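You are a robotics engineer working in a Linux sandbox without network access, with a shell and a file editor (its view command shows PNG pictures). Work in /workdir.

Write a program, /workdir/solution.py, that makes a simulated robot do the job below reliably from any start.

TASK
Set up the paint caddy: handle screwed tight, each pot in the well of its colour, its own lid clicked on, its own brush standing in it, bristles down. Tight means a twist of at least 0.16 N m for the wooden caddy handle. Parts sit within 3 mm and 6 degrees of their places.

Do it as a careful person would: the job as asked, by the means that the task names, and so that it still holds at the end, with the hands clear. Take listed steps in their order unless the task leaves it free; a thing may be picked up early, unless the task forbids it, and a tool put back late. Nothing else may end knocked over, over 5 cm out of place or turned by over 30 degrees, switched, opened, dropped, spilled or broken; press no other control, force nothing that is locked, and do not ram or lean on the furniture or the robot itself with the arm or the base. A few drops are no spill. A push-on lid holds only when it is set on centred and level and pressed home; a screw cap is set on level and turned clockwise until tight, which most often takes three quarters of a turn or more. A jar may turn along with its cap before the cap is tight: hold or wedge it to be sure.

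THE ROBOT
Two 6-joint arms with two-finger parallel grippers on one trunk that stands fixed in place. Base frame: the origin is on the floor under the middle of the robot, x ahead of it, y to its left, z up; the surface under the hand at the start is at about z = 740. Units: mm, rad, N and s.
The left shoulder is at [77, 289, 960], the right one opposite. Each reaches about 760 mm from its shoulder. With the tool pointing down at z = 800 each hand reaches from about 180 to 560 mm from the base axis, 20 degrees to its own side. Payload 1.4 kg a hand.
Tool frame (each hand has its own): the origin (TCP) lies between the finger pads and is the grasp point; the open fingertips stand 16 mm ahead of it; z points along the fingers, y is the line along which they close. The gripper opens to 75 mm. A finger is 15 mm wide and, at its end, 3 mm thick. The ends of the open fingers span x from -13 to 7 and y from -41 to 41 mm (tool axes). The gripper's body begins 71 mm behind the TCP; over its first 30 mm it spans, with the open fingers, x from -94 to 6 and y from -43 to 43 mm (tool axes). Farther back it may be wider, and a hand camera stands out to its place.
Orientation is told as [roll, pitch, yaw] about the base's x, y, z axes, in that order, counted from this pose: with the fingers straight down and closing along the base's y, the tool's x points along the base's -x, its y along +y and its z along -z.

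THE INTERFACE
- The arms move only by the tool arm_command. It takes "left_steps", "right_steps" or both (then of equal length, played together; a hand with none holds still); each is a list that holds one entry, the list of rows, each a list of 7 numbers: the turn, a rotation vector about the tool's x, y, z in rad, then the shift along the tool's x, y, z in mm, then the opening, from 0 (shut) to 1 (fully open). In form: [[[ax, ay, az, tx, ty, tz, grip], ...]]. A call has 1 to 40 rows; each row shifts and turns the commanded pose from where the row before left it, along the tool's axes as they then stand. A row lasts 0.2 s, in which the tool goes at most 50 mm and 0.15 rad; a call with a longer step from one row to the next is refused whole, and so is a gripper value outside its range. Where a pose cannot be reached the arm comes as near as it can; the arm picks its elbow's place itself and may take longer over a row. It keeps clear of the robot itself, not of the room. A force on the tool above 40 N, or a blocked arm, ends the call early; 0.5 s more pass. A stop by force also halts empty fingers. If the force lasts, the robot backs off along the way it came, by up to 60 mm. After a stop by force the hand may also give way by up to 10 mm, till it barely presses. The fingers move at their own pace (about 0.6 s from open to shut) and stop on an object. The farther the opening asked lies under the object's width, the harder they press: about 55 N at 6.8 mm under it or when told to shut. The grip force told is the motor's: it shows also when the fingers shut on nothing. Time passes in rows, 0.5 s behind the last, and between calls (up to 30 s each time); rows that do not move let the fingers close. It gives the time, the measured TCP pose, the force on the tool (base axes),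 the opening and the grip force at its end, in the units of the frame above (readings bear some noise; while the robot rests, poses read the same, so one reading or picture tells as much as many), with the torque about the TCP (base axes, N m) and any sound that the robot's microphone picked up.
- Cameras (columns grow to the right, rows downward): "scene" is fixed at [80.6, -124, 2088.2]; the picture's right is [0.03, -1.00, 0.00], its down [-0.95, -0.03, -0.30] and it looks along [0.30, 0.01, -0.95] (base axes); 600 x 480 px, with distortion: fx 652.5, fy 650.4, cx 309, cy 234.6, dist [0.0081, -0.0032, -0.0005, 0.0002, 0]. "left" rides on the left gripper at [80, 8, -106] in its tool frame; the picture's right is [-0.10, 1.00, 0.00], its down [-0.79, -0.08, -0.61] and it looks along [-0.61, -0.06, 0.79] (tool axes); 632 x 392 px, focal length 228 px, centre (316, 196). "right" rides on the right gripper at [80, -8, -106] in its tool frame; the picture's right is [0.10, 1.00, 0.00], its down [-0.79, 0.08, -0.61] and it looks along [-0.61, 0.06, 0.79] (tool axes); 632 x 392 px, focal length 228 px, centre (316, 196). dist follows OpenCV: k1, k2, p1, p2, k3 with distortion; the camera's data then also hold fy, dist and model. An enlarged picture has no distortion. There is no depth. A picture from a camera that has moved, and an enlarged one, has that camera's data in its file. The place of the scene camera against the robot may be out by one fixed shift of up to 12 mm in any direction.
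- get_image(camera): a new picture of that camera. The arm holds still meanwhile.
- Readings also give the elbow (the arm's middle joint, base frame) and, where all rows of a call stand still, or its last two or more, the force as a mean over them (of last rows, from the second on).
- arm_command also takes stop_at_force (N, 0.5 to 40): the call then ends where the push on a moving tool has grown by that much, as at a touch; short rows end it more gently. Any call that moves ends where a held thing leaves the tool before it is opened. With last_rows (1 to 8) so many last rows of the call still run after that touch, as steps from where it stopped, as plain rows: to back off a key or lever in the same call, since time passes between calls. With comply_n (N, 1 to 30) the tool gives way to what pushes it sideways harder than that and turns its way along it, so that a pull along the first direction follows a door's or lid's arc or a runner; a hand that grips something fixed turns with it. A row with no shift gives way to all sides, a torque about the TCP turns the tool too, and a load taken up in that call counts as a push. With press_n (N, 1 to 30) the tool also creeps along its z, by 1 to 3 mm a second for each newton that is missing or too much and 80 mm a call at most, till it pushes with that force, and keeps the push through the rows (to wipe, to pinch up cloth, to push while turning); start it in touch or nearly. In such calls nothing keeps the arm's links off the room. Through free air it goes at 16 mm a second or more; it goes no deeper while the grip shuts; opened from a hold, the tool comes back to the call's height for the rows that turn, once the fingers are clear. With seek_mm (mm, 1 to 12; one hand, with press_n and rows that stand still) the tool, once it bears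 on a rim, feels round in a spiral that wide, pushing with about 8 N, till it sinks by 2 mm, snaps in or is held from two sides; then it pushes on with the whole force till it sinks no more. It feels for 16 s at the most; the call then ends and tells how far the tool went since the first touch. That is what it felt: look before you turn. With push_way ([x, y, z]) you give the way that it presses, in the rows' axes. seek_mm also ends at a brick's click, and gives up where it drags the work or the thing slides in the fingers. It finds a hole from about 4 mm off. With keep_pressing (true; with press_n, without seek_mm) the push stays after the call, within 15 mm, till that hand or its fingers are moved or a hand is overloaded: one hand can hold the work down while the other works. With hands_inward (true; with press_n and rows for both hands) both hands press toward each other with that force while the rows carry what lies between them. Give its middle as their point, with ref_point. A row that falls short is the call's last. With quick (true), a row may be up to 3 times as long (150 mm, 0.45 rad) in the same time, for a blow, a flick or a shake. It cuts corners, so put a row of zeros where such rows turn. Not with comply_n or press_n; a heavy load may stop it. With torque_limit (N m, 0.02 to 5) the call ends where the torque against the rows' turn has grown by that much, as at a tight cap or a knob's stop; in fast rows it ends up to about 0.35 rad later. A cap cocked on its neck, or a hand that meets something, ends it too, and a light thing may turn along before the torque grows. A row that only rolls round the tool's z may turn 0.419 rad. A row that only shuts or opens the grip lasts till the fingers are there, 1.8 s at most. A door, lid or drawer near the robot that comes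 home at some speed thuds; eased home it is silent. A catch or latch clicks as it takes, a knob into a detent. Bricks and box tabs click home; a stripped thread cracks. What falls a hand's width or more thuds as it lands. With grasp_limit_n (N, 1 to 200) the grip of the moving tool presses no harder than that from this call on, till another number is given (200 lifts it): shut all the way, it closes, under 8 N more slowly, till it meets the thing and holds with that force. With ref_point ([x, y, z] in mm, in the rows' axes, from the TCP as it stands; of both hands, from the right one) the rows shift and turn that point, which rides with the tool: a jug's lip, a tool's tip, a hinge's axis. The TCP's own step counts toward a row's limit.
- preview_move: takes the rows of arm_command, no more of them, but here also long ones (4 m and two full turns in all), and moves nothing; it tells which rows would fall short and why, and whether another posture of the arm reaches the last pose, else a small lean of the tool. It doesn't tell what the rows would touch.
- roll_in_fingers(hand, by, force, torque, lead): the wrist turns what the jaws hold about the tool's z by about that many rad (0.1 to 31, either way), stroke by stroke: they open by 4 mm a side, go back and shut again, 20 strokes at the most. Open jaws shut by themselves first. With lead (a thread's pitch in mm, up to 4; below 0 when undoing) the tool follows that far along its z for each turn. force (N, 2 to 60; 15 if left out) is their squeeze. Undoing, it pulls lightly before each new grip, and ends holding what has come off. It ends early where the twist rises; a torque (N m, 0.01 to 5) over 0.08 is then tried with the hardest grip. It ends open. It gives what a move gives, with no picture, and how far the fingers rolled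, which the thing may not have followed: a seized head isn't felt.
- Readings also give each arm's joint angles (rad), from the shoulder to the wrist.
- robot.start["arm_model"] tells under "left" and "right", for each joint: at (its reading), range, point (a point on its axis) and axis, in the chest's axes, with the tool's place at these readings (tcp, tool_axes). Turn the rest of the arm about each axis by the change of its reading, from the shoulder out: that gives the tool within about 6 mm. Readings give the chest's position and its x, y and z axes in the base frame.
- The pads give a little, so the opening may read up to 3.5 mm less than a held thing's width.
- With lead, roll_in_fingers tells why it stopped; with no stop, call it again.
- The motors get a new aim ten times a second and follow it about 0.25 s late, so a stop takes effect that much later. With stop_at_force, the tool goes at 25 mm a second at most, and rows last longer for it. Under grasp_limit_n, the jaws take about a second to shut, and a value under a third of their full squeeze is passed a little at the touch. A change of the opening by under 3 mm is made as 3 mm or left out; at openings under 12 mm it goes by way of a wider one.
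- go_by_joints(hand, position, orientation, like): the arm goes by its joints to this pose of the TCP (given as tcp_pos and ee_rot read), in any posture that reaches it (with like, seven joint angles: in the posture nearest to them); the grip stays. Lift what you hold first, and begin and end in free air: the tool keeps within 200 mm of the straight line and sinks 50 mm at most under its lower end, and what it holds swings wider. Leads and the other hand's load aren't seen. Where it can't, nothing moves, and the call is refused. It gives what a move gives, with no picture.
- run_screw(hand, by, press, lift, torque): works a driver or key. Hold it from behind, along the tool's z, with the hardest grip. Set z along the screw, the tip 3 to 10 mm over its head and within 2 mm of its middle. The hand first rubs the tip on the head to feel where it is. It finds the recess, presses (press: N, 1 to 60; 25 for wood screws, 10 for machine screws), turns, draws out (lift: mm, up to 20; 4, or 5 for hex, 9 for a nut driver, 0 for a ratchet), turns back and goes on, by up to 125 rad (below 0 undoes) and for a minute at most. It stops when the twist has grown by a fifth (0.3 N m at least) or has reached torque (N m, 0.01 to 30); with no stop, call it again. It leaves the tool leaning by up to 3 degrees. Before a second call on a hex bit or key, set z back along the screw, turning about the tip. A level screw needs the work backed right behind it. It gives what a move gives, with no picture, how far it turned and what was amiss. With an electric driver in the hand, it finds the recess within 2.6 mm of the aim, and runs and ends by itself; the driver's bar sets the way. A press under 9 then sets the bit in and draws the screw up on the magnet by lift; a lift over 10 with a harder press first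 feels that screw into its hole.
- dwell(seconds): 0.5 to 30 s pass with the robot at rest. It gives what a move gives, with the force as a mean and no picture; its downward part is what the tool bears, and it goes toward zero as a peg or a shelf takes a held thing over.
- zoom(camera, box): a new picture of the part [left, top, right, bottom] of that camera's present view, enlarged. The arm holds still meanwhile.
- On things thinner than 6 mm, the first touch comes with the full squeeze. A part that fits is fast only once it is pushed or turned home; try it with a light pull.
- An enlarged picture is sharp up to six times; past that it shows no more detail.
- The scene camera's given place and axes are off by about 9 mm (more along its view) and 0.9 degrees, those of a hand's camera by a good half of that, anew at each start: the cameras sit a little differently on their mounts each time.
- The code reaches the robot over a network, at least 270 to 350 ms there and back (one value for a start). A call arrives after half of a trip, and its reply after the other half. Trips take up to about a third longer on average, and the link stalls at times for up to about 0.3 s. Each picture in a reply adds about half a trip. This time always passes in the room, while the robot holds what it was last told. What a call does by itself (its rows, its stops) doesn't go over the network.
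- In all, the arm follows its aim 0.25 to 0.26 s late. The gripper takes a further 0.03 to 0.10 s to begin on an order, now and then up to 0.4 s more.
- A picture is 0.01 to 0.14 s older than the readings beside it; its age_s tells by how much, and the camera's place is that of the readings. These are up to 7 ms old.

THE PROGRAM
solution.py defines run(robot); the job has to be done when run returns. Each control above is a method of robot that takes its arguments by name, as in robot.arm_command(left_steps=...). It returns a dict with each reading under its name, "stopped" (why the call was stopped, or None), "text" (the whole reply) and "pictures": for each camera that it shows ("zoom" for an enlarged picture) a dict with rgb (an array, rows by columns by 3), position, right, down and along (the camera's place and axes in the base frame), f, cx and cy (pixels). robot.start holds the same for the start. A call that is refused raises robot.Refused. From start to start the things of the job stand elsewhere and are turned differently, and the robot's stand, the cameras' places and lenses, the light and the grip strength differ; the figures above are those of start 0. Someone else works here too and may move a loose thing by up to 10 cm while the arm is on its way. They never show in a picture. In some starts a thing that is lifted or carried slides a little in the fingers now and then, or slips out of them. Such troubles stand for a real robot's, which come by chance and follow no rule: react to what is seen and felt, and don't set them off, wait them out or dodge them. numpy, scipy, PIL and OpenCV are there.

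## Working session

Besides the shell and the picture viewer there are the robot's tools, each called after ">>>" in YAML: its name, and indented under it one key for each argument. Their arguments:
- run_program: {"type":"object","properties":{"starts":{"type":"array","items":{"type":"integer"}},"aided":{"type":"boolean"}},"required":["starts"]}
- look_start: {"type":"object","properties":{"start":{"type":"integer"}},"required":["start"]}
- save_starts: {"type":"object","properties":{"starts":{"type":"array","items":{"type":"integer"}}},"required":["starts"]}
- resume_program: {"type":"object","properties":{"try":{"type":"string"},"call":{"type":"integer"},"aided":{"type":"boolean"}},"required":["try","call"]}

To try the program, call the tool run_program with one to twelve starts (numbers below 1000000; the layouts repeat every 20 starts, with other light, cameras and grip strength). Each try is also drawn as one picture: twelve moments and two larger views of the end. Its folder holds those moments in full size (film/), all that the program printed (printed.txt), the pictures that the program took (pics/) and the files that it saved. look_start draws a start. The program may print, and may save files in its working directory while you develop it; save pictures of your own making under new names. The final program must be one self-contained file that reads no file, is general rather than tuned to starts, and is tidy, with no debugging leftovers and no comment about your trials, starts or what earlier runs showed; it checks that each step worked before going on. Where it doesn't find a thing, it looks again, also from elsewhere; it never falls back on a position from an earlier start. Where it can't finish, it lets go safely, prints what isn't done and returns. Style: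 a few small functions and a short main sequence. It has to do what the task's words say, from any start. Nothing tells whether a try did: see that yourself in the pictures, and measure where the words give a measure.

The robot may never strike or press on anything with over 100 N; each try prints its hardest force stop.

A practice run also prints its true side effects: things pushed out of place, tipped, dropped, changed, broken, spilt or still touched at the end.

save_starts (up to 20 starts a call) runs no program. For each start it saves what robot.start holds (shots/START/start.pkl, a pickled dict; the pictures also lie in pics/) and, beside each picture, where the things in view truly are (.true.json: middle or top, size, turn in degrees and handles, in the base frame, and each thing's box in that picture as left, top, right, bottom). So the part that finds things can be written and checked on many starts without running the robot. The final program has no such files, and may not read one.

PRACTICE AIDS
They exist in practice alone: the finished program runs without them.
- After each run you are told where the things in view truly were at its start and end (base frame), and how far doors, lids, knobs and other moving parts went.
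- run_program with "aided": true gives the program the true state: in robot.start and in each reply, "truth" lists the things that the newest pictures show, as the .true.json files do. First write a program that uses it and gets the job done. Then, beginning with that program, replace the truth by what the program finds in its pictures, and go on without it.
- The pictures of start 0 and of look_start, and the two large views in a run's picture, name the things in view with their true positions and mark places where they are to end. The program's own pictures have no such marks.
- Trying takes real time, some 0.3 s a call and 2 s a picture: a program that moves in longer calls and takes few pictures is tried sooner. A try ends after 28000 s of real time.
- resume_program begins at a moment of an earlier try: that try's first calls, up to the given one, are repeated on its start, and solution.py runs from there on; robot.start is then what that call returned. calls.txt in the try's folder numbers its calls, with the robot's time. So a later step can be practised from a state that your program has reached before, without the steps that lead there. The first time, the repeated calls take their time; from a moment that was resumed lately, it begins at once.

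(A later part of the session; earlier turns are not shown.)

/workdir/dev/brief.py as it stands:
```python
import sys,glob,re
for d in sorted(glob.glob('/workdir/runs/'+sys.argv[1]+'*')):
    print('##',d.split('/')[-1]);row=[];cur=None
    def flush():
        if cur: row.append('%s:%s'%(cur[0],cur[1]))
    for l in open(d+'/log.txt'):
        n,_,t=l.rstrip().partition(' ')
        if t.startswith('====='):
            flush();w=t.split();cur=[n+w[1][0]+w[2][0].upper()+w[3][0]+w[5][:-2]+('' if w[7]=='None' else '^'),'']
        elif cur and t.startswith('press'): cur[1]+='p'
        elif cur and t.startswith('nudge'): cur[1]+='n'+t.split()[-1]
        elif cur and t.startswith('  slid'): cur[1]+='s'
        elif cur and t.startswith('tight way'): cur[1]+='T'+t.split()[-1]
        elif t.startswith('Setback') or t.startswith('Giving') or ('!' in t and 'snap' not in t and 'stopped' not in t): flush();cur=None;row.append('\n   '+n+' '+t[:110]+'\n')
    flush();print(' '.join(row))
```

```bash
cd /workdir; python3 dev/brief.py 029
```

```text
## 029_start51
#97bHr25^: #115bHl15:ppn0.26n0.23n0.51 #345rPl8:p 
   #368 Setback: the yellow pot is not to be seen
 
   #416 Setback: the yellow pot is not to be seen
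 
   #460 Setback: the yellow pot is not to be seen
 #504yPl0:p #527gPr45:p #552bPl23:p #577rLr45:ppp 
   #610 Setback: the right arm was stopped: stopped in row 6 (right hand): the arm was blocked; the commanded pose is 
 #666rLr45:ppppp 
   #706 Setback: the right arm was stopped: stopped in row 6 (right hand): the arm was blocked; the commanded pose is 
 
   #716 Setback: the red lid is not where it was
 
   #765 Setback: the red pot is not to be seen
 
   #809 Setback: the red pot is not to be seen
 
   #853 Setback: the red pot is not to be seen
 
   #897 Setback: the red pot is not to be seen

## 029_start55
#97bHl38^:s #116bHl15:ppppppppppppn0.6 #384rPl0:p #407yPl0:p #430gPl0:p #453bPl15:p #476rLl15:p #510yLl15:T0.7p #545gLl15:sppsp #588bLl7:pp 
   #620 Setback: the left arm was stopped: stopped in row 6 (left hand): the arm was blocked; the commanded pose is no
 
   #630 Setback: the blue lid is not where it was
 #678bPl8: 
   #680 Setback: the blue pot is not where it was
 #728bPl8: 
   #730 Setback: the blue pot is not where it was
 #778bPl8: 
   #780 Setback: the blue pot is not where it was
 #828bPl8: 
   #830 Setback: the blue pot is not where it was
 #878bPl8: 
   #880 Setback: the blue pot is not where it was
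 #928bPl8: 
   #930 Setback: the blue pot is not where it was
 #978bPl8: 
   #980 Setback: the blue pot is not where it was
 #1028bPl8: 
   #1030 Setback: the blue pot is not where it was

## 029_start60
#97bLl38^: #115bHl45^: #133bHr30:pppn0.56 #365rPl23:p #390yPl38:p #413gPl60:T3.5p #436bPr52:p #462rLr45:sp 
   #482 Setback: the right arm was stopped: stopped in row 6 (right hand): the arm was blocked; the commanded pose is 
 
   #492 Setback: the red lid is not where it was
 #540rPl30: 
   #542 Setback: the red pot is not where it was
 #591rPl30: 
   #593 Setback: the red pot is not where it was
 #642rPl30: 
   #644 Setback: the red pot is not where it was
 #693rPl30: 
   #695 Setback: the red pot is not where it was
 #744rPl30: 
   #746 Setback: the red pot is not where it was
 #795rPl30: 
   #797 Setback: the red pot is not where it was
 #846rPl30: 
   #848 Setback: the red pot is not where it was
 #897rPl30: 
   #899 Setback: the red pot is not where it was

## 029_start66
#99bHr28^: #117bHr52:ssspn0.27n0.55 #340rPl15^: #360rPr38:p #385yPl15^:s #405yPr60:T1.3T7.5p #430gPl23^:ss #450gPr52:p #475bPr45:p #498rLl45^: #518rLr38:sp 
   #540 Setback: the right arm was stopped: stopped in row 6 (right hand): the arm was blocked; the commanded pose is 
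 #596rLr38:sp 
   #616 Setback: the right arm was stopped: stopped in row 6 (right hand): the arm was blocked; the commanded pose is 
 
   #626 Setback: the red lid is not where it was
 #674rPr38: 
   #676 Setback: the red pot is not where it was
 #724rPr38: 
   #726 Setback: the red pot is not where it was
 #774rPr38: 
   #776 Setback: the red pot is not where it was
 #824rPr38: 
   #826 Setback: the red pot is not where it was
 #874rPr38: 
   #876 Setback: the red pot is not where it was
 #924rPr38: 
   #926 Setback: the red pot is not where it was
 #974rPr38: 
   #976 Setback: the red pot is not where it was

## 029_start68
#99bHr23^: #117bHr23:ppn0.28n0.25n0.43 
   #344 Setback: the red pot is not to be seen
 
   #392 Setback: the red pot is not to be seen
 
   #436 Setback: the red pot is not to be seen
 
   #480 Setback: the red pot is not to be seen
 
   #524 Setback: the red pot is not to be seen
 
   #568 Setback: the red pot is not to be seen
 
   #612 Setback: the red pot is not to be seen
 
   #656 Setback: the red pot is not to be seen
 
   #700 Setback: the red pot is not to be seen
 
   #744 Setback: the red pot is not to be seen

## 029_start69
#97bHr15^: 
   #105 Setback: the right arm was stopped: stopped in row 8 (right hand): the held thing left the tool; the commanded
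 
   #115 Setback: the brown handle is not where it was
 #163bHr25^:s 
   #175    ! right hand out of reach, approached as far as the arm can: row 5 (row 5: the arm would meet the robot's b
 #181bHr15^: 
   #188 Setback: the fingers did not get around the brown handle
 
   #191    ! right hand out of reach, approached as far as the arm can: row 1 (row 1: joint 4 at its end (1 is at the 
 
   #203    ! left hand out of reach, approached as far as the arm can: row 7 (row 7: the arm would meet the other arm;
 
   #209    ! left hand out of reach, approached as far as the arm can: row 1 (row 1: joint 4 at its end (1 is at the s
 
   #211    ! left hand out of reach, approached as far as the arm can: row 2 (row 2: joint 4 at its end (1 is at the s
 
   #213    ! left hand out of reach, approached as far as the arm can: row 1 (row 1: joint 4 at its end (1 is at the s
 #236bHr15^: #256bHl23:pn0.31 #464rPl0: 
   #474    ! heard: thud
 
   #474 Setback: the left arm was stopped: stopped in row 8 (left hand): the held thing left the tool; the commanded p
 #522rPl14^: 
   #532 Setback: the left arm was stopped: stopped in row 19 (left hand): the held thing left the tool; the commanded 
 #580rPl0:p #603yPl30:p #626gPl60:p #649bPl38:p #672rLl23:p #704yLl30:p 
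   #731 Setback: the left arm was stopped: stopped in row 3 (left hand): the arm was blocked; the commanded pose is no
 
   #741 Setback: the yellow lid is not where it was
 
   #789 Setback: the yellow pot is not to be seen
 
   #833 Setback: the yellow pot is not to be seen
 
   #877 Setback: the yellow pot is not to be seen
```

```bash
cd /workdir && ls && wc -l src/*.py && cat src/p1_base.py
```

```text
__pycache__
dev
pics
runs
shots
solution.py
src
src_old1
src_old2
start0
  290 src/p1_base.py
  154 src/p2_vision.py
  156 src/p3_things.py
   81 src/p4_world.py
  149 src/p5_cal.py
  144 src/p5_survey.py
  198 src/p6_moves.py
  307 src/p7_steps.py
   38 src/p8_main.py
 1517 total
"""Set up the paint caddy: handle, pots, lids, brushes.

Each arm first calibrates itself on the caddy. Parts are found by fitting their outlines in the
hand cameras' pictures, moved with planned tilted grasps, and checked after every step.
Units: mm, rad, N. Poses are 4 x 4 matrices in the base frame.
"""
from collections import namedtuple
from itertools import product

import cv2
import numpy as np
from numpy.linalg import inv, norm
from scipy.ndimage import uniform_filter1d
from scipy.spatial.transform import Rotation

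TABLE = 740.0
UP = np.array([0.0, 0.0, 1.0])
SIDES = {"left": 1, "right": -1}
COLOURS = ("red", "yellow", "green", "blue")


class Trouble(Exception):
    """A step did not work out."""


# ---------------------------------------------------------------- geometry

def rot(vector):
    return Rotation.from_rotvec(np.array(vector, float)).as_matrix()


def rotvec(matrix):
    return Rotation.from_matrix(matrix).as_rotvec()


def about(axis, angle):
    """Rotation matrices about x (0), y (1) or z (2) for an array of angles."""
    i, j = (axis + 1) % 3, (axis + 2) % 3
    R = np.zeros(np.shape(angle) + (3, 3))
    R[..., axis, axis] = 1
    R[..., i, i] = R[..., j, j] = np.cos(angle)
    R[..., j, i] = np.sin(angle)
    R[..., i, j] = -np.sin(angle)
    return R


def pose(R=np.eye(3), p=(0, 0, 0)):
    T = np.zeros(np.broadcast_shapes(np.shape(R)[:-2], np.shape(p)[:-1]) + (4, 4))
    T[..., :3, :3], T[..., :3, 3], T[..., 3, 3] = R, p, 1
    return T


def apply(T, points):
    return np.asarray(points, float) @ np.swapaxes(T[..., :3, :3], -1, -2) + (
        T[..., :3, 3] if np.ndim(points) == 1 else T[..., None, :3, 3])


def shifted(T, offset):
    return pose(T[..., :3, :3], T[..., :3, 3] + offset)


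def nudged(T, x):
    """The pose moved by a shift and a rotation vector along its own axes."""
    return T @ pose(rot(x[3:]), x[:3])


def difference(A, B):
    """The inverse of nudged: what takes pose A to pose B."""
    D = inv(A) @ B
    return np.concatenate([D[..., :3, 3], rotvec(D[..., :3, :3])], -1)


def unit(v):
    return v / np.maximum(norm(v, axis=-1, keepdims=True), 1e-9)


def tool_pose(position, yaw=0.0, tilt=0.0):
    """Fingers closing level, pointing down but for a tilt toward the direction yaw."""
    return pose(about(2, yaw) @ about(1, np.pi - np.asarray(tilt)), position)


def between(A, B, step=20.0, turn=0.1):
    """Poses along the straight way from A to B, without A."""
    x = difference(A, B)
    n = int(max(norm(x[:3]) / step, norm(x[3:]) / turn)) + 1
    return np.array([nudged(A, x * k / n) for k in range(1, n + 1)])


def jacobian(f, x, steps):
    value = f(x)
    return value, np.column_stack([(f(x + d) - value) / d.sum() for d in np.diag(steps)])


# ---------------------------------------------------------------- the arms

LOW = np.array([-2.5, -1.45, 0.5, -1.48, 0.15, -2.0])
HIGH = np.array([2.9, 2.0, 2.95, 1.48, 3.0, 2.0])
WRIST = np.array([-44.0, 0.0, -166.3])                         # in the tool frame

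FRICTION = np.array([6, 0, 10, 9.5, 9.5, 10.3]) / 1000         # a joint trails its aim by this,
LOADED = np.array([0, 5.3, 1.6, 6, 14, 0]) / 1e5               # and by this per mm of the hand's lever
DROOP = np.array([0, -0.5, -1.5, 2, -8, 0]) / 1e5
STIFFNESS = np.array([80, 80, 80, 10, 10, 10]) * 1000.0        # N mm per rad
BACKLASH = np.radians([0.15, 0.08, 0.03, 0.05, 0.12, 0.05])
SAG = np.radians([0, 1.2, 0.6, 4.5, 5.5, 0]) / 1000            # per mm of the hand's lever


def frames(side, q):
    """Tool pose, and a point and the axis of each joint, for joint angles q."""
    s = SIDES[side]
    q = np.moveaxis(np.asarray(q, float), -1, 0)
    links = [about(2, -s * q[0])]
    for axis, angle in ((1, q[1]), (1, q[2]), (1, q[3]), (0, -s * q[4]), (1, q[5])):
        links.append(links[-1] @ about(axis, angle))
    points = [np.broadcast_to([60.0, 300.0 * s, 960.0], q.shape[1:] + (3,))]
    for R, length in zip(links, ([20, 0, 0], [0, 0, 264], [-60, 0, 245], [0, 0, 74], [0, 0, 0])):
        points.append(points[-1] + R @ np.array(length, float))
    axes = [R[..., k] * sign for R, k, sign in zip(links, (2, 1, 1, 1, 0, 1), (-s, 1, 1, 1, -s, 1))]
    R = links[-1] @ about(0, s * np.pi / 2)
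    return pose(R, points[-1] - R @ WRIST), np.stack(points, -2), np.stack(axes, -2)


def levers(side, q):
    """The lever by which the hand's weight turns each joint."""
    T, points, axes = frames(side, q)
    return (np.cross(apply(T, [-35, 0, -100])[..., None, :] - points, -UP) * axes).sum(-1)


def forward(side, q):
    return frames(side, q)[0]


def inverse(side, T):
    """Joint angles for tool poses; the elbow comes out straight where they are too far."""
    s = SIDES[side]
    x, y, height = np.moveaxis(apply(T, WRIST) - [60, 300 * s, 960], -1, 0)
    swing = np.arctan2(y, x)
    R = about(2, -swing) @ T[..., :3, :3]
    pitch = np.arctan2(R[..., 0, 2], R[..., 2, 2]) % (2 * np.pi)
    yaw = np.arccos(np.clip(-s * R[..., 1, 2], -1, 1))
    rest = about(0, s * yaw) @ about(1, -pitch) @ R
    out, up = np.hypot(x, y) - 20 - 74 * np.sin(pitch), height - 74 * np.cos(pitch)
    fore = np.hypot(60, 245)
    bend = np.arccos(np.clip((out ** 2 + up ** 2 - 264 ** 2 - fore ** 2) / (528 * fore), -1, 1))
    lift = np.arctan2(out, up) - np.arctan2(fore * np.sin(bend), 264 + fore * np.cos(bend))
    elbow = bend + np.arctan2(60, 245)
    roll = np.arctan2(-rest[..., 2, 0], rest[..., 0, 0])
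    return np.stack([-s * swing, lift, elbow, pitch - lift - elbow, yaw, roll], -1)


class Arm:
    """One arm, moved by true poses: offsets, sag, backlash and friction are allowed for."""

    def __init__(self, robot, side):
        self.robot, self.side = robot, side
        self.errors = np.zeros(18)        # joint offsets, camera seat, sag, base shift and lean
        self.slack = np.zeros(6)
        self.bias = np.zeros(6)
        self.load = None                  # the part in the fingers
        self.held = self.gripped = None   # its pose in the tool frame: as last seen, and as it was gripped
        self.q = np.delete(robot.start[side + "_joint angles"], 2)
        self.note(robot.start)
        self.rest()
        self.opening = 75.0
        self.heard = ""
        self.mount = inv(forward(side, self.q)) @ camera_pose(robot.start["pictures"][side])

    def reading(self, reply):
        R = Rotation.from_euler("xyz", reply[self.side + "_ee_rot"]).as_matrix() @ about(1, np.pi)
        return inverse(self.side, pose(R, reply[self.side + "_tcp_pos"]))

    def note(self, reply, passed=()):
        for q in [*passed, self.reading(reply)]:
            self.slack = np.clip(self.slack - (q - self.q), -BACKLASH, BACKLASH)
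            self.q = q
        self.force = np.array(reply.get(self.side + "_mean force", reply[self.side + "_contact_force"]))
        self.twist = reply[self.side + "_ft_torque"][2]
        self.width = reply[self.side + "_width"]
        if self.load:
            self.load.pose = self.tool @ self.held

    def bending(self, q, errors):
        """True joint angles less their readings, backlash aside."""
        return errors[:6] + SAG * (1 + errors[12]) * levers(self.side, q)

    def base(self, errors):
        shoulder = pose(p=[60, 300 * SIDES[self.side], 960])
        return nudged(shoulder, [*errors[13:], 0]) @ inv(shoulder)

    def at(self, q, errors=None):
        """The tool's true pose at these joint readings."""
        errors = self.errors if errors is None else errors
        return self.base(errors) @ forward(self.side, q + self.bending(q, errors))

    @property
    def tool(self):
        return self.at(self.q + self.slack)

    @property
    def eye(self):
        """The camera's true pose in the tool frame."""
        return nudged(self.mount, self.errors[6:12])

    def joints(self, T):
        q = inverse(self.side, inv(self.base(self.errors)) @ T)
        return q - self.bending(q, self.errors)

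    def room(self, T):
        """How far the nearest joint is from its limit at these poses; below 0 is out of reach."""
        q = self.joints(T)
        return np.minimum(q - LOW, HIGH - q).min(-1)

    def send(self, aims, **options):
        """Play joint aims as rows of round numbers, each making up for the rounding of the last."""
        rows = []
        for goal in forward(self.side, np.array(aims)):
            for T in between(self.commanded, goal, 47, 0.143):
                x = difference(self.commanded, T)
                x = np.r_[x[:3].round(1), x[3:].round(3)]
                self.commanded = nudged(self.commanded, x)
                rows.append([*x[3:].tolist(), *x[:3].tolist(), self.opening / 75])
        for first in range(0, len(rows), 40):
            reply = self.robot.arm_command(**{self.side + "_steps": [rows[first:first + 40]]}, **options)
            self.heard += " ".join(line for line in reply["text"].splitlines() if line.startswith("heard"))
            if reply["stopped"]:
                self.note(reply)
                self.rest()
                raise Trouble(f"the {self.side} arm was stopped: {reply['stopped']}")
        self.aim = np.array(aims[-1])
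        return reply

    def rest(self):
        self.aim, self.way, self.push = self.q.copy(), np.zeros(6), 0.0
        self.commanded = forward(self.side, self.q)

    def anchor(self):
        """Make the commanded pose known again, which a stop leaves in doubt. Needs free air."""
        self.rest()
        T = self.commanded
        angles = Rotation.from_matrix(T[:3, :3] @ about(1, np.pi)).as_euler("xyz")
        self.note(self.robot.go_by_joints(hand=self.side, position=T[:3, 3].tolist(), orientation=angles.tolist(),
                                          like=np.insert(self.q, 2, 0).tolist()))

    def follow(self, path, push=0.0, **options):
        """Move through joint angles, leading each joint by its friction and by a downward push."""
        start, slack, last, aims, passed = self.q, self.slack, self.q + self.slack, [], []
        for q in np.clip(path, LOW, HIGH):
            moving = abs(q - last) > 0.0015
            self.way = np.where(moving, np.sign(q - last), self.way)
            slack = np.where(moving, -self.way * BACKLASH, slack)
            last = np.where(moving, q, last)
            passed.append(last - slack)
            lever = levers(self.side, q)
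            aims.append(passed[-1] + self.bias + self.way * (FRICTION + LOADED * abs(lever)) + DROOP * lever)
        T, points, axes = frames(self.side, np.array(passed))
        give = np.cross(axes, T[:, None, :3, 3] - points)[..., 2] / STIFFNESS
        pushes = np.interp(np.arange(1, len(aims) + 1), [0, min(len(aims), 8)], [self.push, push])
        aims, self.push = list(aims - give * pushes[:, None]), push
        self.note(self.send(aims + aims[-1:] * 2, **options), passed[:-1])
        miss = passed[-1] - self.q
        if not pushes.any() and abs(miss).max() < 0.015:
            self.bias = self.bias + 0.05 * miss * (abs(self.q - start) > 0.004)

    def line(self, T, step=20.0, **options):
        return self.follow(self.joints(between(self.tool, T, step)), **options)

    def swing(self, T):
        """Go to a pose with all joints turning evenly."""
        start, end = self.q + self.slack, self.joints(T)
        share = np.linspace(0, 1, int(abs(end - start).max() / 0.09) + 4)[1:, None]
        return self.follow(start + (end - start) * (share + share ** 2 * (3 - 2 * share)) / 2)

    def settle(self, T, within=1.0):
        for _ in range(3):
            self.line(T, 3)
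            if norm(self.tool[:2, 3] - T[:2, 3]) < within:
                break

    def press(self, T, push):
        """Stay over T at the present height, pushing down."""
        self.follow(self.joints(np.array([shifted(T, UP * (self.tool[2, 3] - T[2, 3]))] * 4)), push)

    def grip(self, opening, **options):
        self.opening = float(np.clip(opening, 0, 75))
        self.note(self.send([self.aim] * 2, **options))


def camera_pose(picture):
    axes = np.column_stack([picture[k] for k in ("right", "down", "along")])
    return pose(Rotation.from_matrix(axes).as_matrix(), picture["position"])
```

```bash
cd /workdir && cat src/p2_vision.py src/p3_things.py src/p4_world.py
```

```text
# ---------------------------------------------------------------- seeing

TINTS = {"red": (1, 14, 0.45, 1.2), "yellow": (50, 11, 0.55, 1.2),      # hue, its spread,
         "green": (123, 35, 0.28, 1.2), "blue": (222, 30, 0.35, 1.2),   # saturation from, to
         "pale": (42, 12, 0.17, 0.45), "brown": (28, 9, 0.3, 0.62)}


def ramp(x, width):
    return np.clip(x / width + 0.5, 0, 1)


def sample(image, pixels):
    pixels = pixels.astype(np.float32)
    return cv2.remap(image, pixels[..., 0], pixels[..., 1], cv2.INTER_LINEAR)


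class View:
    """A picture with its camera's pose. Pixels that are not free are hidden by the hand."""

    def __init__(self, picture, T, white=None):
        rgb = picture["rgb"].astype(np.float32)
        if white is None:
            top, bottom = rgb.max(2), rgb.min(2)
            grey = (bottom > 0.7 * top) & (top < 250)
            white = np.median(rgb[grey & (top >= np.percentile(top[grey], 50))], 0)
        self.T, self.white = T, white
        self.f = np.array([picture["f"], picture.get("fy", picture["f"])])
        self.centre = np.array([picture["cx"], picture["cy"]]) - 0.5
        self.light = cv2.GaussianBlur((rgb / white) ** 2.2, (0, 0), 0.6)
        self.hsv = cv2.cvtColor(cv2.GaussianBlur(rgb / white, (0, 0), 0.6), cv2.COLOR_RGB2HSV)
        self.free = np.ones(rgb.shape[:2], np.float32)
        self.maps = {}
        self.rgb = picture["rgb"]  # DEV

    def map(self, tint):
        """How much each pixel looks like this tint, from 0 to 1. A glossy one may be washed out."""
        if tint not in self.maps:
            hue, spread, low, high = TINTS[tint.split()[-1]]
            H, S, V = np.moveaxis(self.hsv, 2, 0)
            lit = ramp(V - 0.6, 0.3) if tint == "pale" else ramp(V - 0.1, 0.08)
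            strong = (ramp(S - low, 0.1) + ramp(S - (0.15 if "glossy" in tint else low), 0.1)) / 2
            self.maps[tint] = (ramp(spread - abs((H - hue + 180) % 360 - 180), spread * 0.4)
                               * strong * ramp(high - S, 0.1) * lit)
        return self.maps[tint]

    def pixels(self, points):
        v = (points - self.T[:3, 3]) @ self.T[:3, :3]
        u = v[..., :2] / np.maximum(v[..., 2:], 1) * self.f + self.centre
        return np.where(v[..., 2:] > 1, np.clip(u, -2e4, 2e4), -2e4)

    def rays(self, pixels):
        u = (np.asarray(pixels, float) - self.centre) / self.f
        return unit(np.concatenate([u, np.ones_like(u[..., :1])], -1) @ self.T[:3, :3].T)

    def on_level(self, pixels, z):
        rays = self.rays(pixels)
        return self.T[:3, 3] + rays * (z - self.T[2, 3]) / np.minimum(rays[..., 2:], -1e-3)

    def scale(self, point):
        """Pixels per mm at this point."""
        return self.f[0] / max((point - self.T[:3, 3]) @ self.T[:3, 2], 30)

    def cover(self, hulls, margin=0):
        """The pixels that these convex sets of points take up."""
        mask = np.zeros(self.free.shape, np.uint8)
        for points in hulls:
            u = self.pixels(points)
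            u = u[u[:, 0] > -2e4]
            if len(u) > 2:
                cv2.fillConvexPoly(mask, cv2.convexHull(np.int32(u * 8)), 1, shift=3)
        return cv2.dilate(mask, np.ones((2 * int(margin) + 1,) * 2, np.uint8)) > 0

    def edges(self, tints, points, tangents, normals, reach, fine):
        """Look across a predicted outline for where its tint ends or, if fine, for any edge."""
        u, inner = self.pixels(points), self.pixels(points - 2.5 * normals)
        across = unit(self.pixels(points + tangents) - u)[:, ::-1] * [1, -1]
        across *= np.sign(((u - inner) * across).sum(1))[:, None]
        offsets = np.arange(-reach - 4, reach + 4.1, 0.5)
        spots = np.concatenate([u[:, None] + across[:, None] * offsets[:, None], inner[:, None]], 1)
        inside = np.zeros(spots.shape[:2])
        for tint in set(tints):
            inside[tints == tint] = sample(self.map(tint), spots[tints == tint])
        anchor, inside, spots = inside[:, -1:], uniform_filter1d(inside[:, :-1], 5, axis=1), spots[:, :-1]
        light = sample(self.light, spots)
        contrast = norm(np.gradient(light, axis=1), axis=2)
        sharp = contrast / (uniform_filter1d(norm(light, axis=2), 9, axis=1) + 0.05)
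        free = uniform_filter1d(sample(self.free, spots), 11, axis=1) > 0.99
        drop = np.clip(np.roll(inside, 4, 1) - np.roll(inside, -4, 1), 0, 1)
        if fine:
            drop = np.maximum(drop, 0.6 * np.minimum(2 * anchor, 1) * ramp(sharp - 0.035, 0.03))
        drop *= free * (abs(offsets) <= reach)
        row = np.arange(len(u))
        best = np.argmax(drop * sharp ** 0.5 * np.exp(-0.5 * (offsets / reach) ** 2), 1).clip(4, len(offsets) - 5)
        found = drop[row, best] > 0.3
        best += np.argmax(contrast[row[:, None], best[:, None] + np.arange(-2, 3)], 1) - 2
        a, b, c = (contrast[row, best + k] for k in (-1, 0, 1))
        offset = offsets[best] + np.clip((c - a) / np.maximum(2 * b - a - c, 1e-6), -2, 2) / 4
        return u + across * offset[:, None], across, found, free[:, len(offsets) // 2]


def unhidden(points, eye, others):
    """Which points can be seen from eye past the other things."""
    steps = np.r_[2:20:2, 20:200:5]
    sights = points[:, None] + unit(eye - points)[:, None] * steps[:, None]
    clear = np.ones(len(points), bool)
    for other in others:
        if other.distance(sights[::8, ::3]).min() < 40:
            clear &= (other.distance(sights) > np.minimum(0.15 * steps - 1, 1)).all(1)
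    return clear


class Fit:
    """A thing's pose, refined until its outline lies on the edges in the views.

    spread is how far the guess may be off along and about the thing's own axes.
    """

    def __init__(self, thing, views, guess, spread, reach=8.0, others=()):
        spread, x = np.maximum(spread, 1e-6), np.zeros(6)
        others = [other for other in others if other is not thing]
        for stage, share in enumerate((1, 0.7, 0.5, 0.3, 0.15, 0.08, 0)):
            T, seen, self.visible = nudged(guess, x), [], 0
            for view in views:
                outline = thing.outline(apply(inv(T), view.T[:3, 3]))
                clear = unhidden(apply(T, outline[1]), view.T[:3, 3], others)
                if not clear.any():
                    continue
                tints, points, tangents, normals = (column[clear] for column in outline)
                scale = view.scale(T[:3, 3])
                span = np.clip(reach * share * scale, 3, 60)
                u, across, found, free = view.edges(tints, apply(T, points), tangents @ T[:3, :3].T,
                                                    normals @ T[:3, :3].T, span, stage > 3)
                seen.append((view, points[found], u[found], across[found], max(span / 4, 0.7, scale / 4)))
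                self.visible += free.sum()

            def misses(x):
                T = nudged(guess, x)
                return np.concatenate([[]] + [((view.pixels(apply(T, points)) - u) * across).sum(1) / width
                                              for view, points, u, across, width in seen])

            for _ in range(3):
                miss, J = jacobian(misses, x, [1e-2] * 3 + [1e-4] * 3)
                weighted = J.T / (1 + miss ** 2) ** 1.5
                self.covariance = inv(weighted @ J + np.diag(spread ** -2.0))
                x = x - self.covariance @ (weighted @ miss + x / spread ** 2)
        self.pose = nudged(guess, x)
        self.count = int((abs(misses(x)) < 2).sum())
        self.share = self.count / max(self.visible, 1)
        self.seen, self.miss = seen, misses(x)  # DEV

    def good(self, count=25, share=0.6):
        return self.count >= count and self.share >= share


# ---------------------------------------------------------------- the things

PROFILES = {"pot": [(0, 23.2), (1, 24), (62, 24)],                      # height, radius of what is painted
            "lid": [(0, 27.3), (0.6, 27.8), (19.6, 27.8), (22, 25.7)],
            "brush": [(41.5, 5.8), (92, 5.8), (108, 7.3), (136, 7.3), (148.5, 5)],
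            "handle": [(0, 15), (18, 15), (27, 10), (73, 10), (80.5, 17), (96, 18), (100, 17.7), (109, 13)]}


def box_distance(T, low, high, points):
    p = apply(inv(T), points)
    return np.maximum(low - p, p - high).max(-1)


class Part:
    """A pot, lid, brush or handle. Its frame lies in its foot, z along it."""

    def __init__(self, kind, tint):
        self.kind, self.tint, self.name = kind, tint, f"{tint} {kind}"
        self.profile = np.array(PROFILES[kind], float)
        self.length = self.profile[-1, 0]
        self.pose = None

    def radius(self, z):
        return np.interp(z, *self.profile.T)

    def depth(self, p, foot=0):
        """Distance from the surface for points in its own frame, below 0 inside."""
        return np.maximum(np.hypot(p[..., 0], p[..., 1]) - self.radius(p[..., 2]),
                          np.maximum(foot - p[..., 2], p[..., 2] - self.length))

    def painted(self, p):
        return self.depth(p, self.profile[0, 0])

    def distance(self, points):
        return self.depth(apply(inv(self.pose), points))

    def hull(self, T=None):
        ring = ellipse(0, 0, 1, 1, 12)[0]
        rings = [ring * self.radius(z) + UP * z for z in np.unique([0, *self.profile[:, 0]])]
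        return apply(self.pose if T is None else T, np.vstack(rings))

    def outline(self, eye):
        """Points of the silhouette seen from eye, with their tangents and outward normals."""
        sides = np.diff(self.profile, axis=0)
        faces = np.vstack([[-1, 0], unit(sides)[:, ::-1] * [-1, 1], [1, 0]])      # normals: up, out
        ring, rows = ellipse(0, 0, 1, 1, 64)[0], []
        for (z, r), below, above in zip(self.profile, faces, faces[1:]):
            points, normals = ring * r + UP * z, [ring * out + UP * up for up, out in (below, above)]
            edge = np.prod([((eye - points) * n).sum(1) for n in normals], 0) < 0
            rows += list(zip(points[edge], np.cross(ring, UP)[edge], unit(sum(normals))[edge]))[::1 if r > 9 else 2]
        for (z, r), side, (up, out) in zip(self.profile, sides, faces[1:]):
            cos = (out * r - up * (eye[2] - z)) / (out * np.hypot(*eye[:2]))
            for turn in [np.arccos(cos), -np.arccos(cos)] if abs(cos) < 1 else []:
                way = about(2, np.arctan2(eye[1], eye[0]) + turn)[:, 0]
                along = way * side[1] + UP * side[0]
                rows += [(way * r + UP * z + along * share, unit(along), way * out + UP * up)
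                         for share in np.arange(1.5, norm(side) - 1, 2.5) / norm(side)]
        points, tangents, normals = (np.array(column) for column in zip(*rows))
        sights = (points + normals)[:, None] + unit(eye - points)[:, None] * np.arange(-120, 120, 3.0)[:, None]
        keep = self.painted(sights).min(1) > 0
        tint = "glossy " + self.tint if self.tint in COLOURS else self.tint
        return np.array([tint] * keep.sum()), points[keep], tangents[keep], normals[keep]


class Box:
    """A wooden box. Its frame lies in the middle of its top, x along it."""
    pose = None

    def depth(self, p):
        return np.maximum((abs(p[..., :2]) - self.HALF).max(-1), abs(p[..., 2] + self.HEIGHT / 2) - self.HEIGHT / 2)

    painted = depth

    def distance(self, points):
        return self.depth(apply(inv(self.pose), points))

    def hull(self, T=None):
        corners = np.array(list(product((-1, 1), (-1, 1), (-1, 0)))) * [*self.HALF, self.HEIGHT]
        return apply(self.pose if T is None else T, corners)


class Block(Box):
    """The block that the brushes come in."""
    HALF, HEIGHT = np.array([95.0, 28.0]), 48.0
    kind, tint, name = "block", "brown", "brush block"

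    def outline(self, eye):
        half, middle, axes, rows = np.r_[self.HALF, self.HEIGHT / 2], -UP * self.HEIGHT / 2, np.eye(3), []
        for k, signs in product(range(3), product((-1, 1), repeat=2)):
            faces = np.delete(axes, k, 0) * np.array(signs)[:, None]
            edge = middle + faces.sum(0) * half
            if np.prod(faces @ (eye - edge)) < 0:
                rows += [(edge + axes[k] * t, axes[k], unit(faces.sum(0))) for t in np.arange(5 - half[k], half[k] - 4, 4)]
        return (np.array([self.tint] * len(rows)), *(np.array(column) for column in zip(*rows)))


def ellipse(x, y, a, b, n):
    t = np.linspace(0, 2 * np.pi, n, endpoint=False)
    return np.c_[x + a * np.cos(t), y + b * np.sin(t), 0 * t], unit(np.c_[b * np.cos(t), a * np.sin(t), 0 * t])


class Caddy(Box):
    HALF, HEIGHT, ROW = np.array([175.6, 45.7]), 32.0, 6.05
    WELLS = dict(zip(COLOURS, (-137.0, -62.0, 62.0, 137.0)))
    SEATS = {"handle": 0.0, "pot": -24.0, "lid": 28.0, "brush": -21.0}
    kind, name = "caddy", "caddy"

    def place(self, part):
        """Where this part belongs."""
        return self.pose @ pose(p=[self.WELLS.get(part.tint, 0), self.ROW, self.SEATS[part.kind]])

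    def outline(self, eye):
        parts = []
        for colour, x in self.WELLS.items():
            points, normals = ellipse(x, self.ROW, 26.45, 26.45, 32)
            parts += [("pale", points, -normals), (colour, *ellipse(x, -33.35, 19.65, 8.95, 20))]
        for sign in (1, -1):
            for axis, n in ((0, 10), (1, 40)):
                points, normals = np.zeros((2, n, 3))
                points[:, axis], normals[:, axis] = sign * self.HALF[axis], sign
                points[:, 1 - axis] = np.linspace(-1, 1, n) * (self.HALF[1 - axis] - 9)
                parts.append(("pale", points, normals))
        tints = np.concatenate([[tint] * len(points) for tint, points, _ in parts])
        points, normals = (np.vstack([part[k] for part in parts]) for k in (1, 2))
        return tints, points, np.cross(normals, UP), normals

    def search(self, view, middle, span, yaws, scales=(1,)):
        """The pose near middle at which the caddy's top best matches the view, seen from above."""
        cell, half = 4.0, 48
        xs, ys = (middle[k] + np.arange(-span[k] - cell * half, span[k] + cell * half + 1, cell) for k in (0, 1))
        u = view.pixels(np.stack(np.meshgrid(xs, ys, [TABLE + self.HEIGHT]), -1)[:, :, 0])
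        code = {"pale": (1, 0, 0), "red": (0, 1, 0), "green": (0, -1, 0), "yellow": (0, 0, 1), "blue": (0, 0, -1)}
        plan = sum(sample(view.map(tint) * view.free, u)[..., None] * np.float32(c) for tint, c in code.items())
        plan = cv2.GaussianBlur(plan, (0, 0), 1)
        grid = np.stack(np.meshgrid(*[np.arange(-half, half + 1) * cell] * 2), -1)
        best = (-np.inf, None)
        for yaw in yaws:
            for scale in scales:
                local = grid @ about(2, yaw)[:2, :2] / scale
                stencil = np.zeros(grid.shape[:2] + (3,), np.float32)
                stencil[(abs(local) < self.HALF + 12).all(-1), 0] = -1
                stencil[(abs(local) < self.HALF).all(-1), 0] = 1
                for colour, x in self.WELLS.items():
                    stencil[norm(local - [x, self.ROW], axis=-1) < 26, 0] = -1
                    stencil[norm((local - [x, -33]) / [20, 9], axis=-1) < 1] = 5 * np.array(code[colour])
                _, score, _, (i, j) = cv2.minMaxLoc(cv2.matchTemplate(plan, stencil, cv2.TM_CCORR) / scale ** 2)
                if score > best[0]:
                    best = score, pose(about(2, yaw), [xs[i + half], ys[j + half], TABLE + self.HEIGHT])
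        return best[1]


def levelled(T):
    """The pose nearest to T in which the caddy stands on the table."""
    return pose(about(2, np.arctan2(T[1, 0], T[0, 0])), [T[0, 3], T[1, 3], TABLE + Caddy.HEIGHT])


# ---------------------------------------------------------------- keeping clear

# Along a finger: z, the x of its far edge, its thickness.
FINGER = [(16.5, -7, 3), (0, -20, 7), (-20, -38, 14), (-35, -55, 21), (-52, -93, 30), (-68, -94, 30)]


def hand_hulls(opening):
    """The hand as convex sets of points in the tool frame."""
    finger = np.array([[x, opening / 2 + y, z] for z, far, thick in FINGER for x in (7.5, far) for y in (0, thick)])
    body = np.array([[x, y, z] for x in (-94, 8) for y in (-45, 45) for z in (-66, -170)])
    return [finger[k:k + 8] * [1, sign, 1] for k in range(0, 20, 4) for sign in (1, -1)] + [body]


def hand_balls(side, opening):
    """The hand as balls (x, y, z, radius) in the tool frame."""
    balls = []
    for z in np.arange(16.5, -69, -8.5):
        far, thick = (np.interp(-z, [-row[0] for row in FINGER], [row[k] for row in FINGER]) for k in (1, 2))
        balls += [[x, sign * (opening / 2 + y), z, 1] for x in np.linspace(7, far, int((7 - far) / 18) + 2)
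                  for y in (0, thick) for sign in (1, -1)]
    balls += [[x, y, -80, 14] for x in np.linspace(-84, -2, 6) for y in np.linspace(-35, 35, 5)]
    balls += [[-44, 0, z, 34] for z in (-110, -140, -170)] + [[x, 0, -117, 10] for x in range(0, 80, 15)]
    return np.array(balls + [[89, 9 * SIDES[side], -118, 25]])


def arm_balls(arm, q):
    """Middles and radii of balls that cover the wrist and the forearm."""
    _, points, axes = frames(arm.side, q)
    elbow, joint, wrist = (points[..., k, :] for k in (2, 3, 4))
    out = axes[..., 4, :] * SIDES[arm.side]
    return np.stack([wrist + out * 40, wrist + out * 80, joint, (2 * joint + elbow) / 3], -2), [42, 42, 50, 45]


class World:
    """What is known of the table."""

    def __init__(self, arms):
        self.arms = arms
        self.caddy, self.block = Caddy(), Block()
        self.handle = Part("handle", "brown")
        self.pots, self.lids, self.brushes = ([Part(kind, c) for c in COLOURS] for kind in ("pot", "lid", "brush"))
        self.parts = [self.handle, *self.pots, *self.lids, *self.brushes]
        self.spots = []            # where things have stood: table is under them, the leaflet behind them
        self.seated = []           # the parts that are in their places
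        self.surveyed = False
        self.active = arms[0]      # the arm that moved last

    def set_caddy(self, T):
        self.caddy.pose = T
        for part in self.seated:
            part.pose = self.caddy.place(part)

    def things(self):
        return [thing for thing in (self.caddy, self.block, *self.parts) if thing.pose is not None]

    def clearance(self, points, radii, skip=()):
        """The least gap that each set of balls leaves to the things around."""
        gaps = [box_distance(np.eye(4), [-200, -450, 0], [155, 450, 895], points)]
        if self.surveyed:
            ys, spots = np.arange(-900, 900, 20), np.array(self.spots)
            back = (spots[:, 0] + 50 - np.maximum(abs(ys[:, None] - spots[:, 1]) - 40, 0)).max(1)
            back = np.interp(points[..., 1], ys, np.maximum(back, 590))
            gaps.append(back + 0.36 * (points[..., 2] - TABLE) - points[..., 0])
        else:
            gaps.append(points[..., 2] - 895)
        low, high = points.reshape(-1, 3).min(0), points.reshape(-1, 3).max(0)
        for thing in self.things():
            if thing not in skip:
                middle = thing.pose[:3, 3]
                if norm(middle - np.clip(middle, low, high)) < (240 if thing is self.caddy else 170):
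                    gaps.append(thing.distance(points))
        return (np.min(gaps, 0) - radii).min(-1)

    def gap(self, arm, T, opening, skip=()):
        """The least gap around the arm at each of these tool poses; that to the table counts fourfold."""
        balls = hand_balls(arm.side, opening)
        middles, radii = arm_balls(arm, arm.joints(T))
        points, radii = np.concatenate([apply(T, balls[:, :3]), middles], -2), np.r_[balls[:, 3], radii]
        return np.minimum(4 * ((points[..., 2] - radii).min(-1) - TABLE), self.clearance(points, radii, skip))
```

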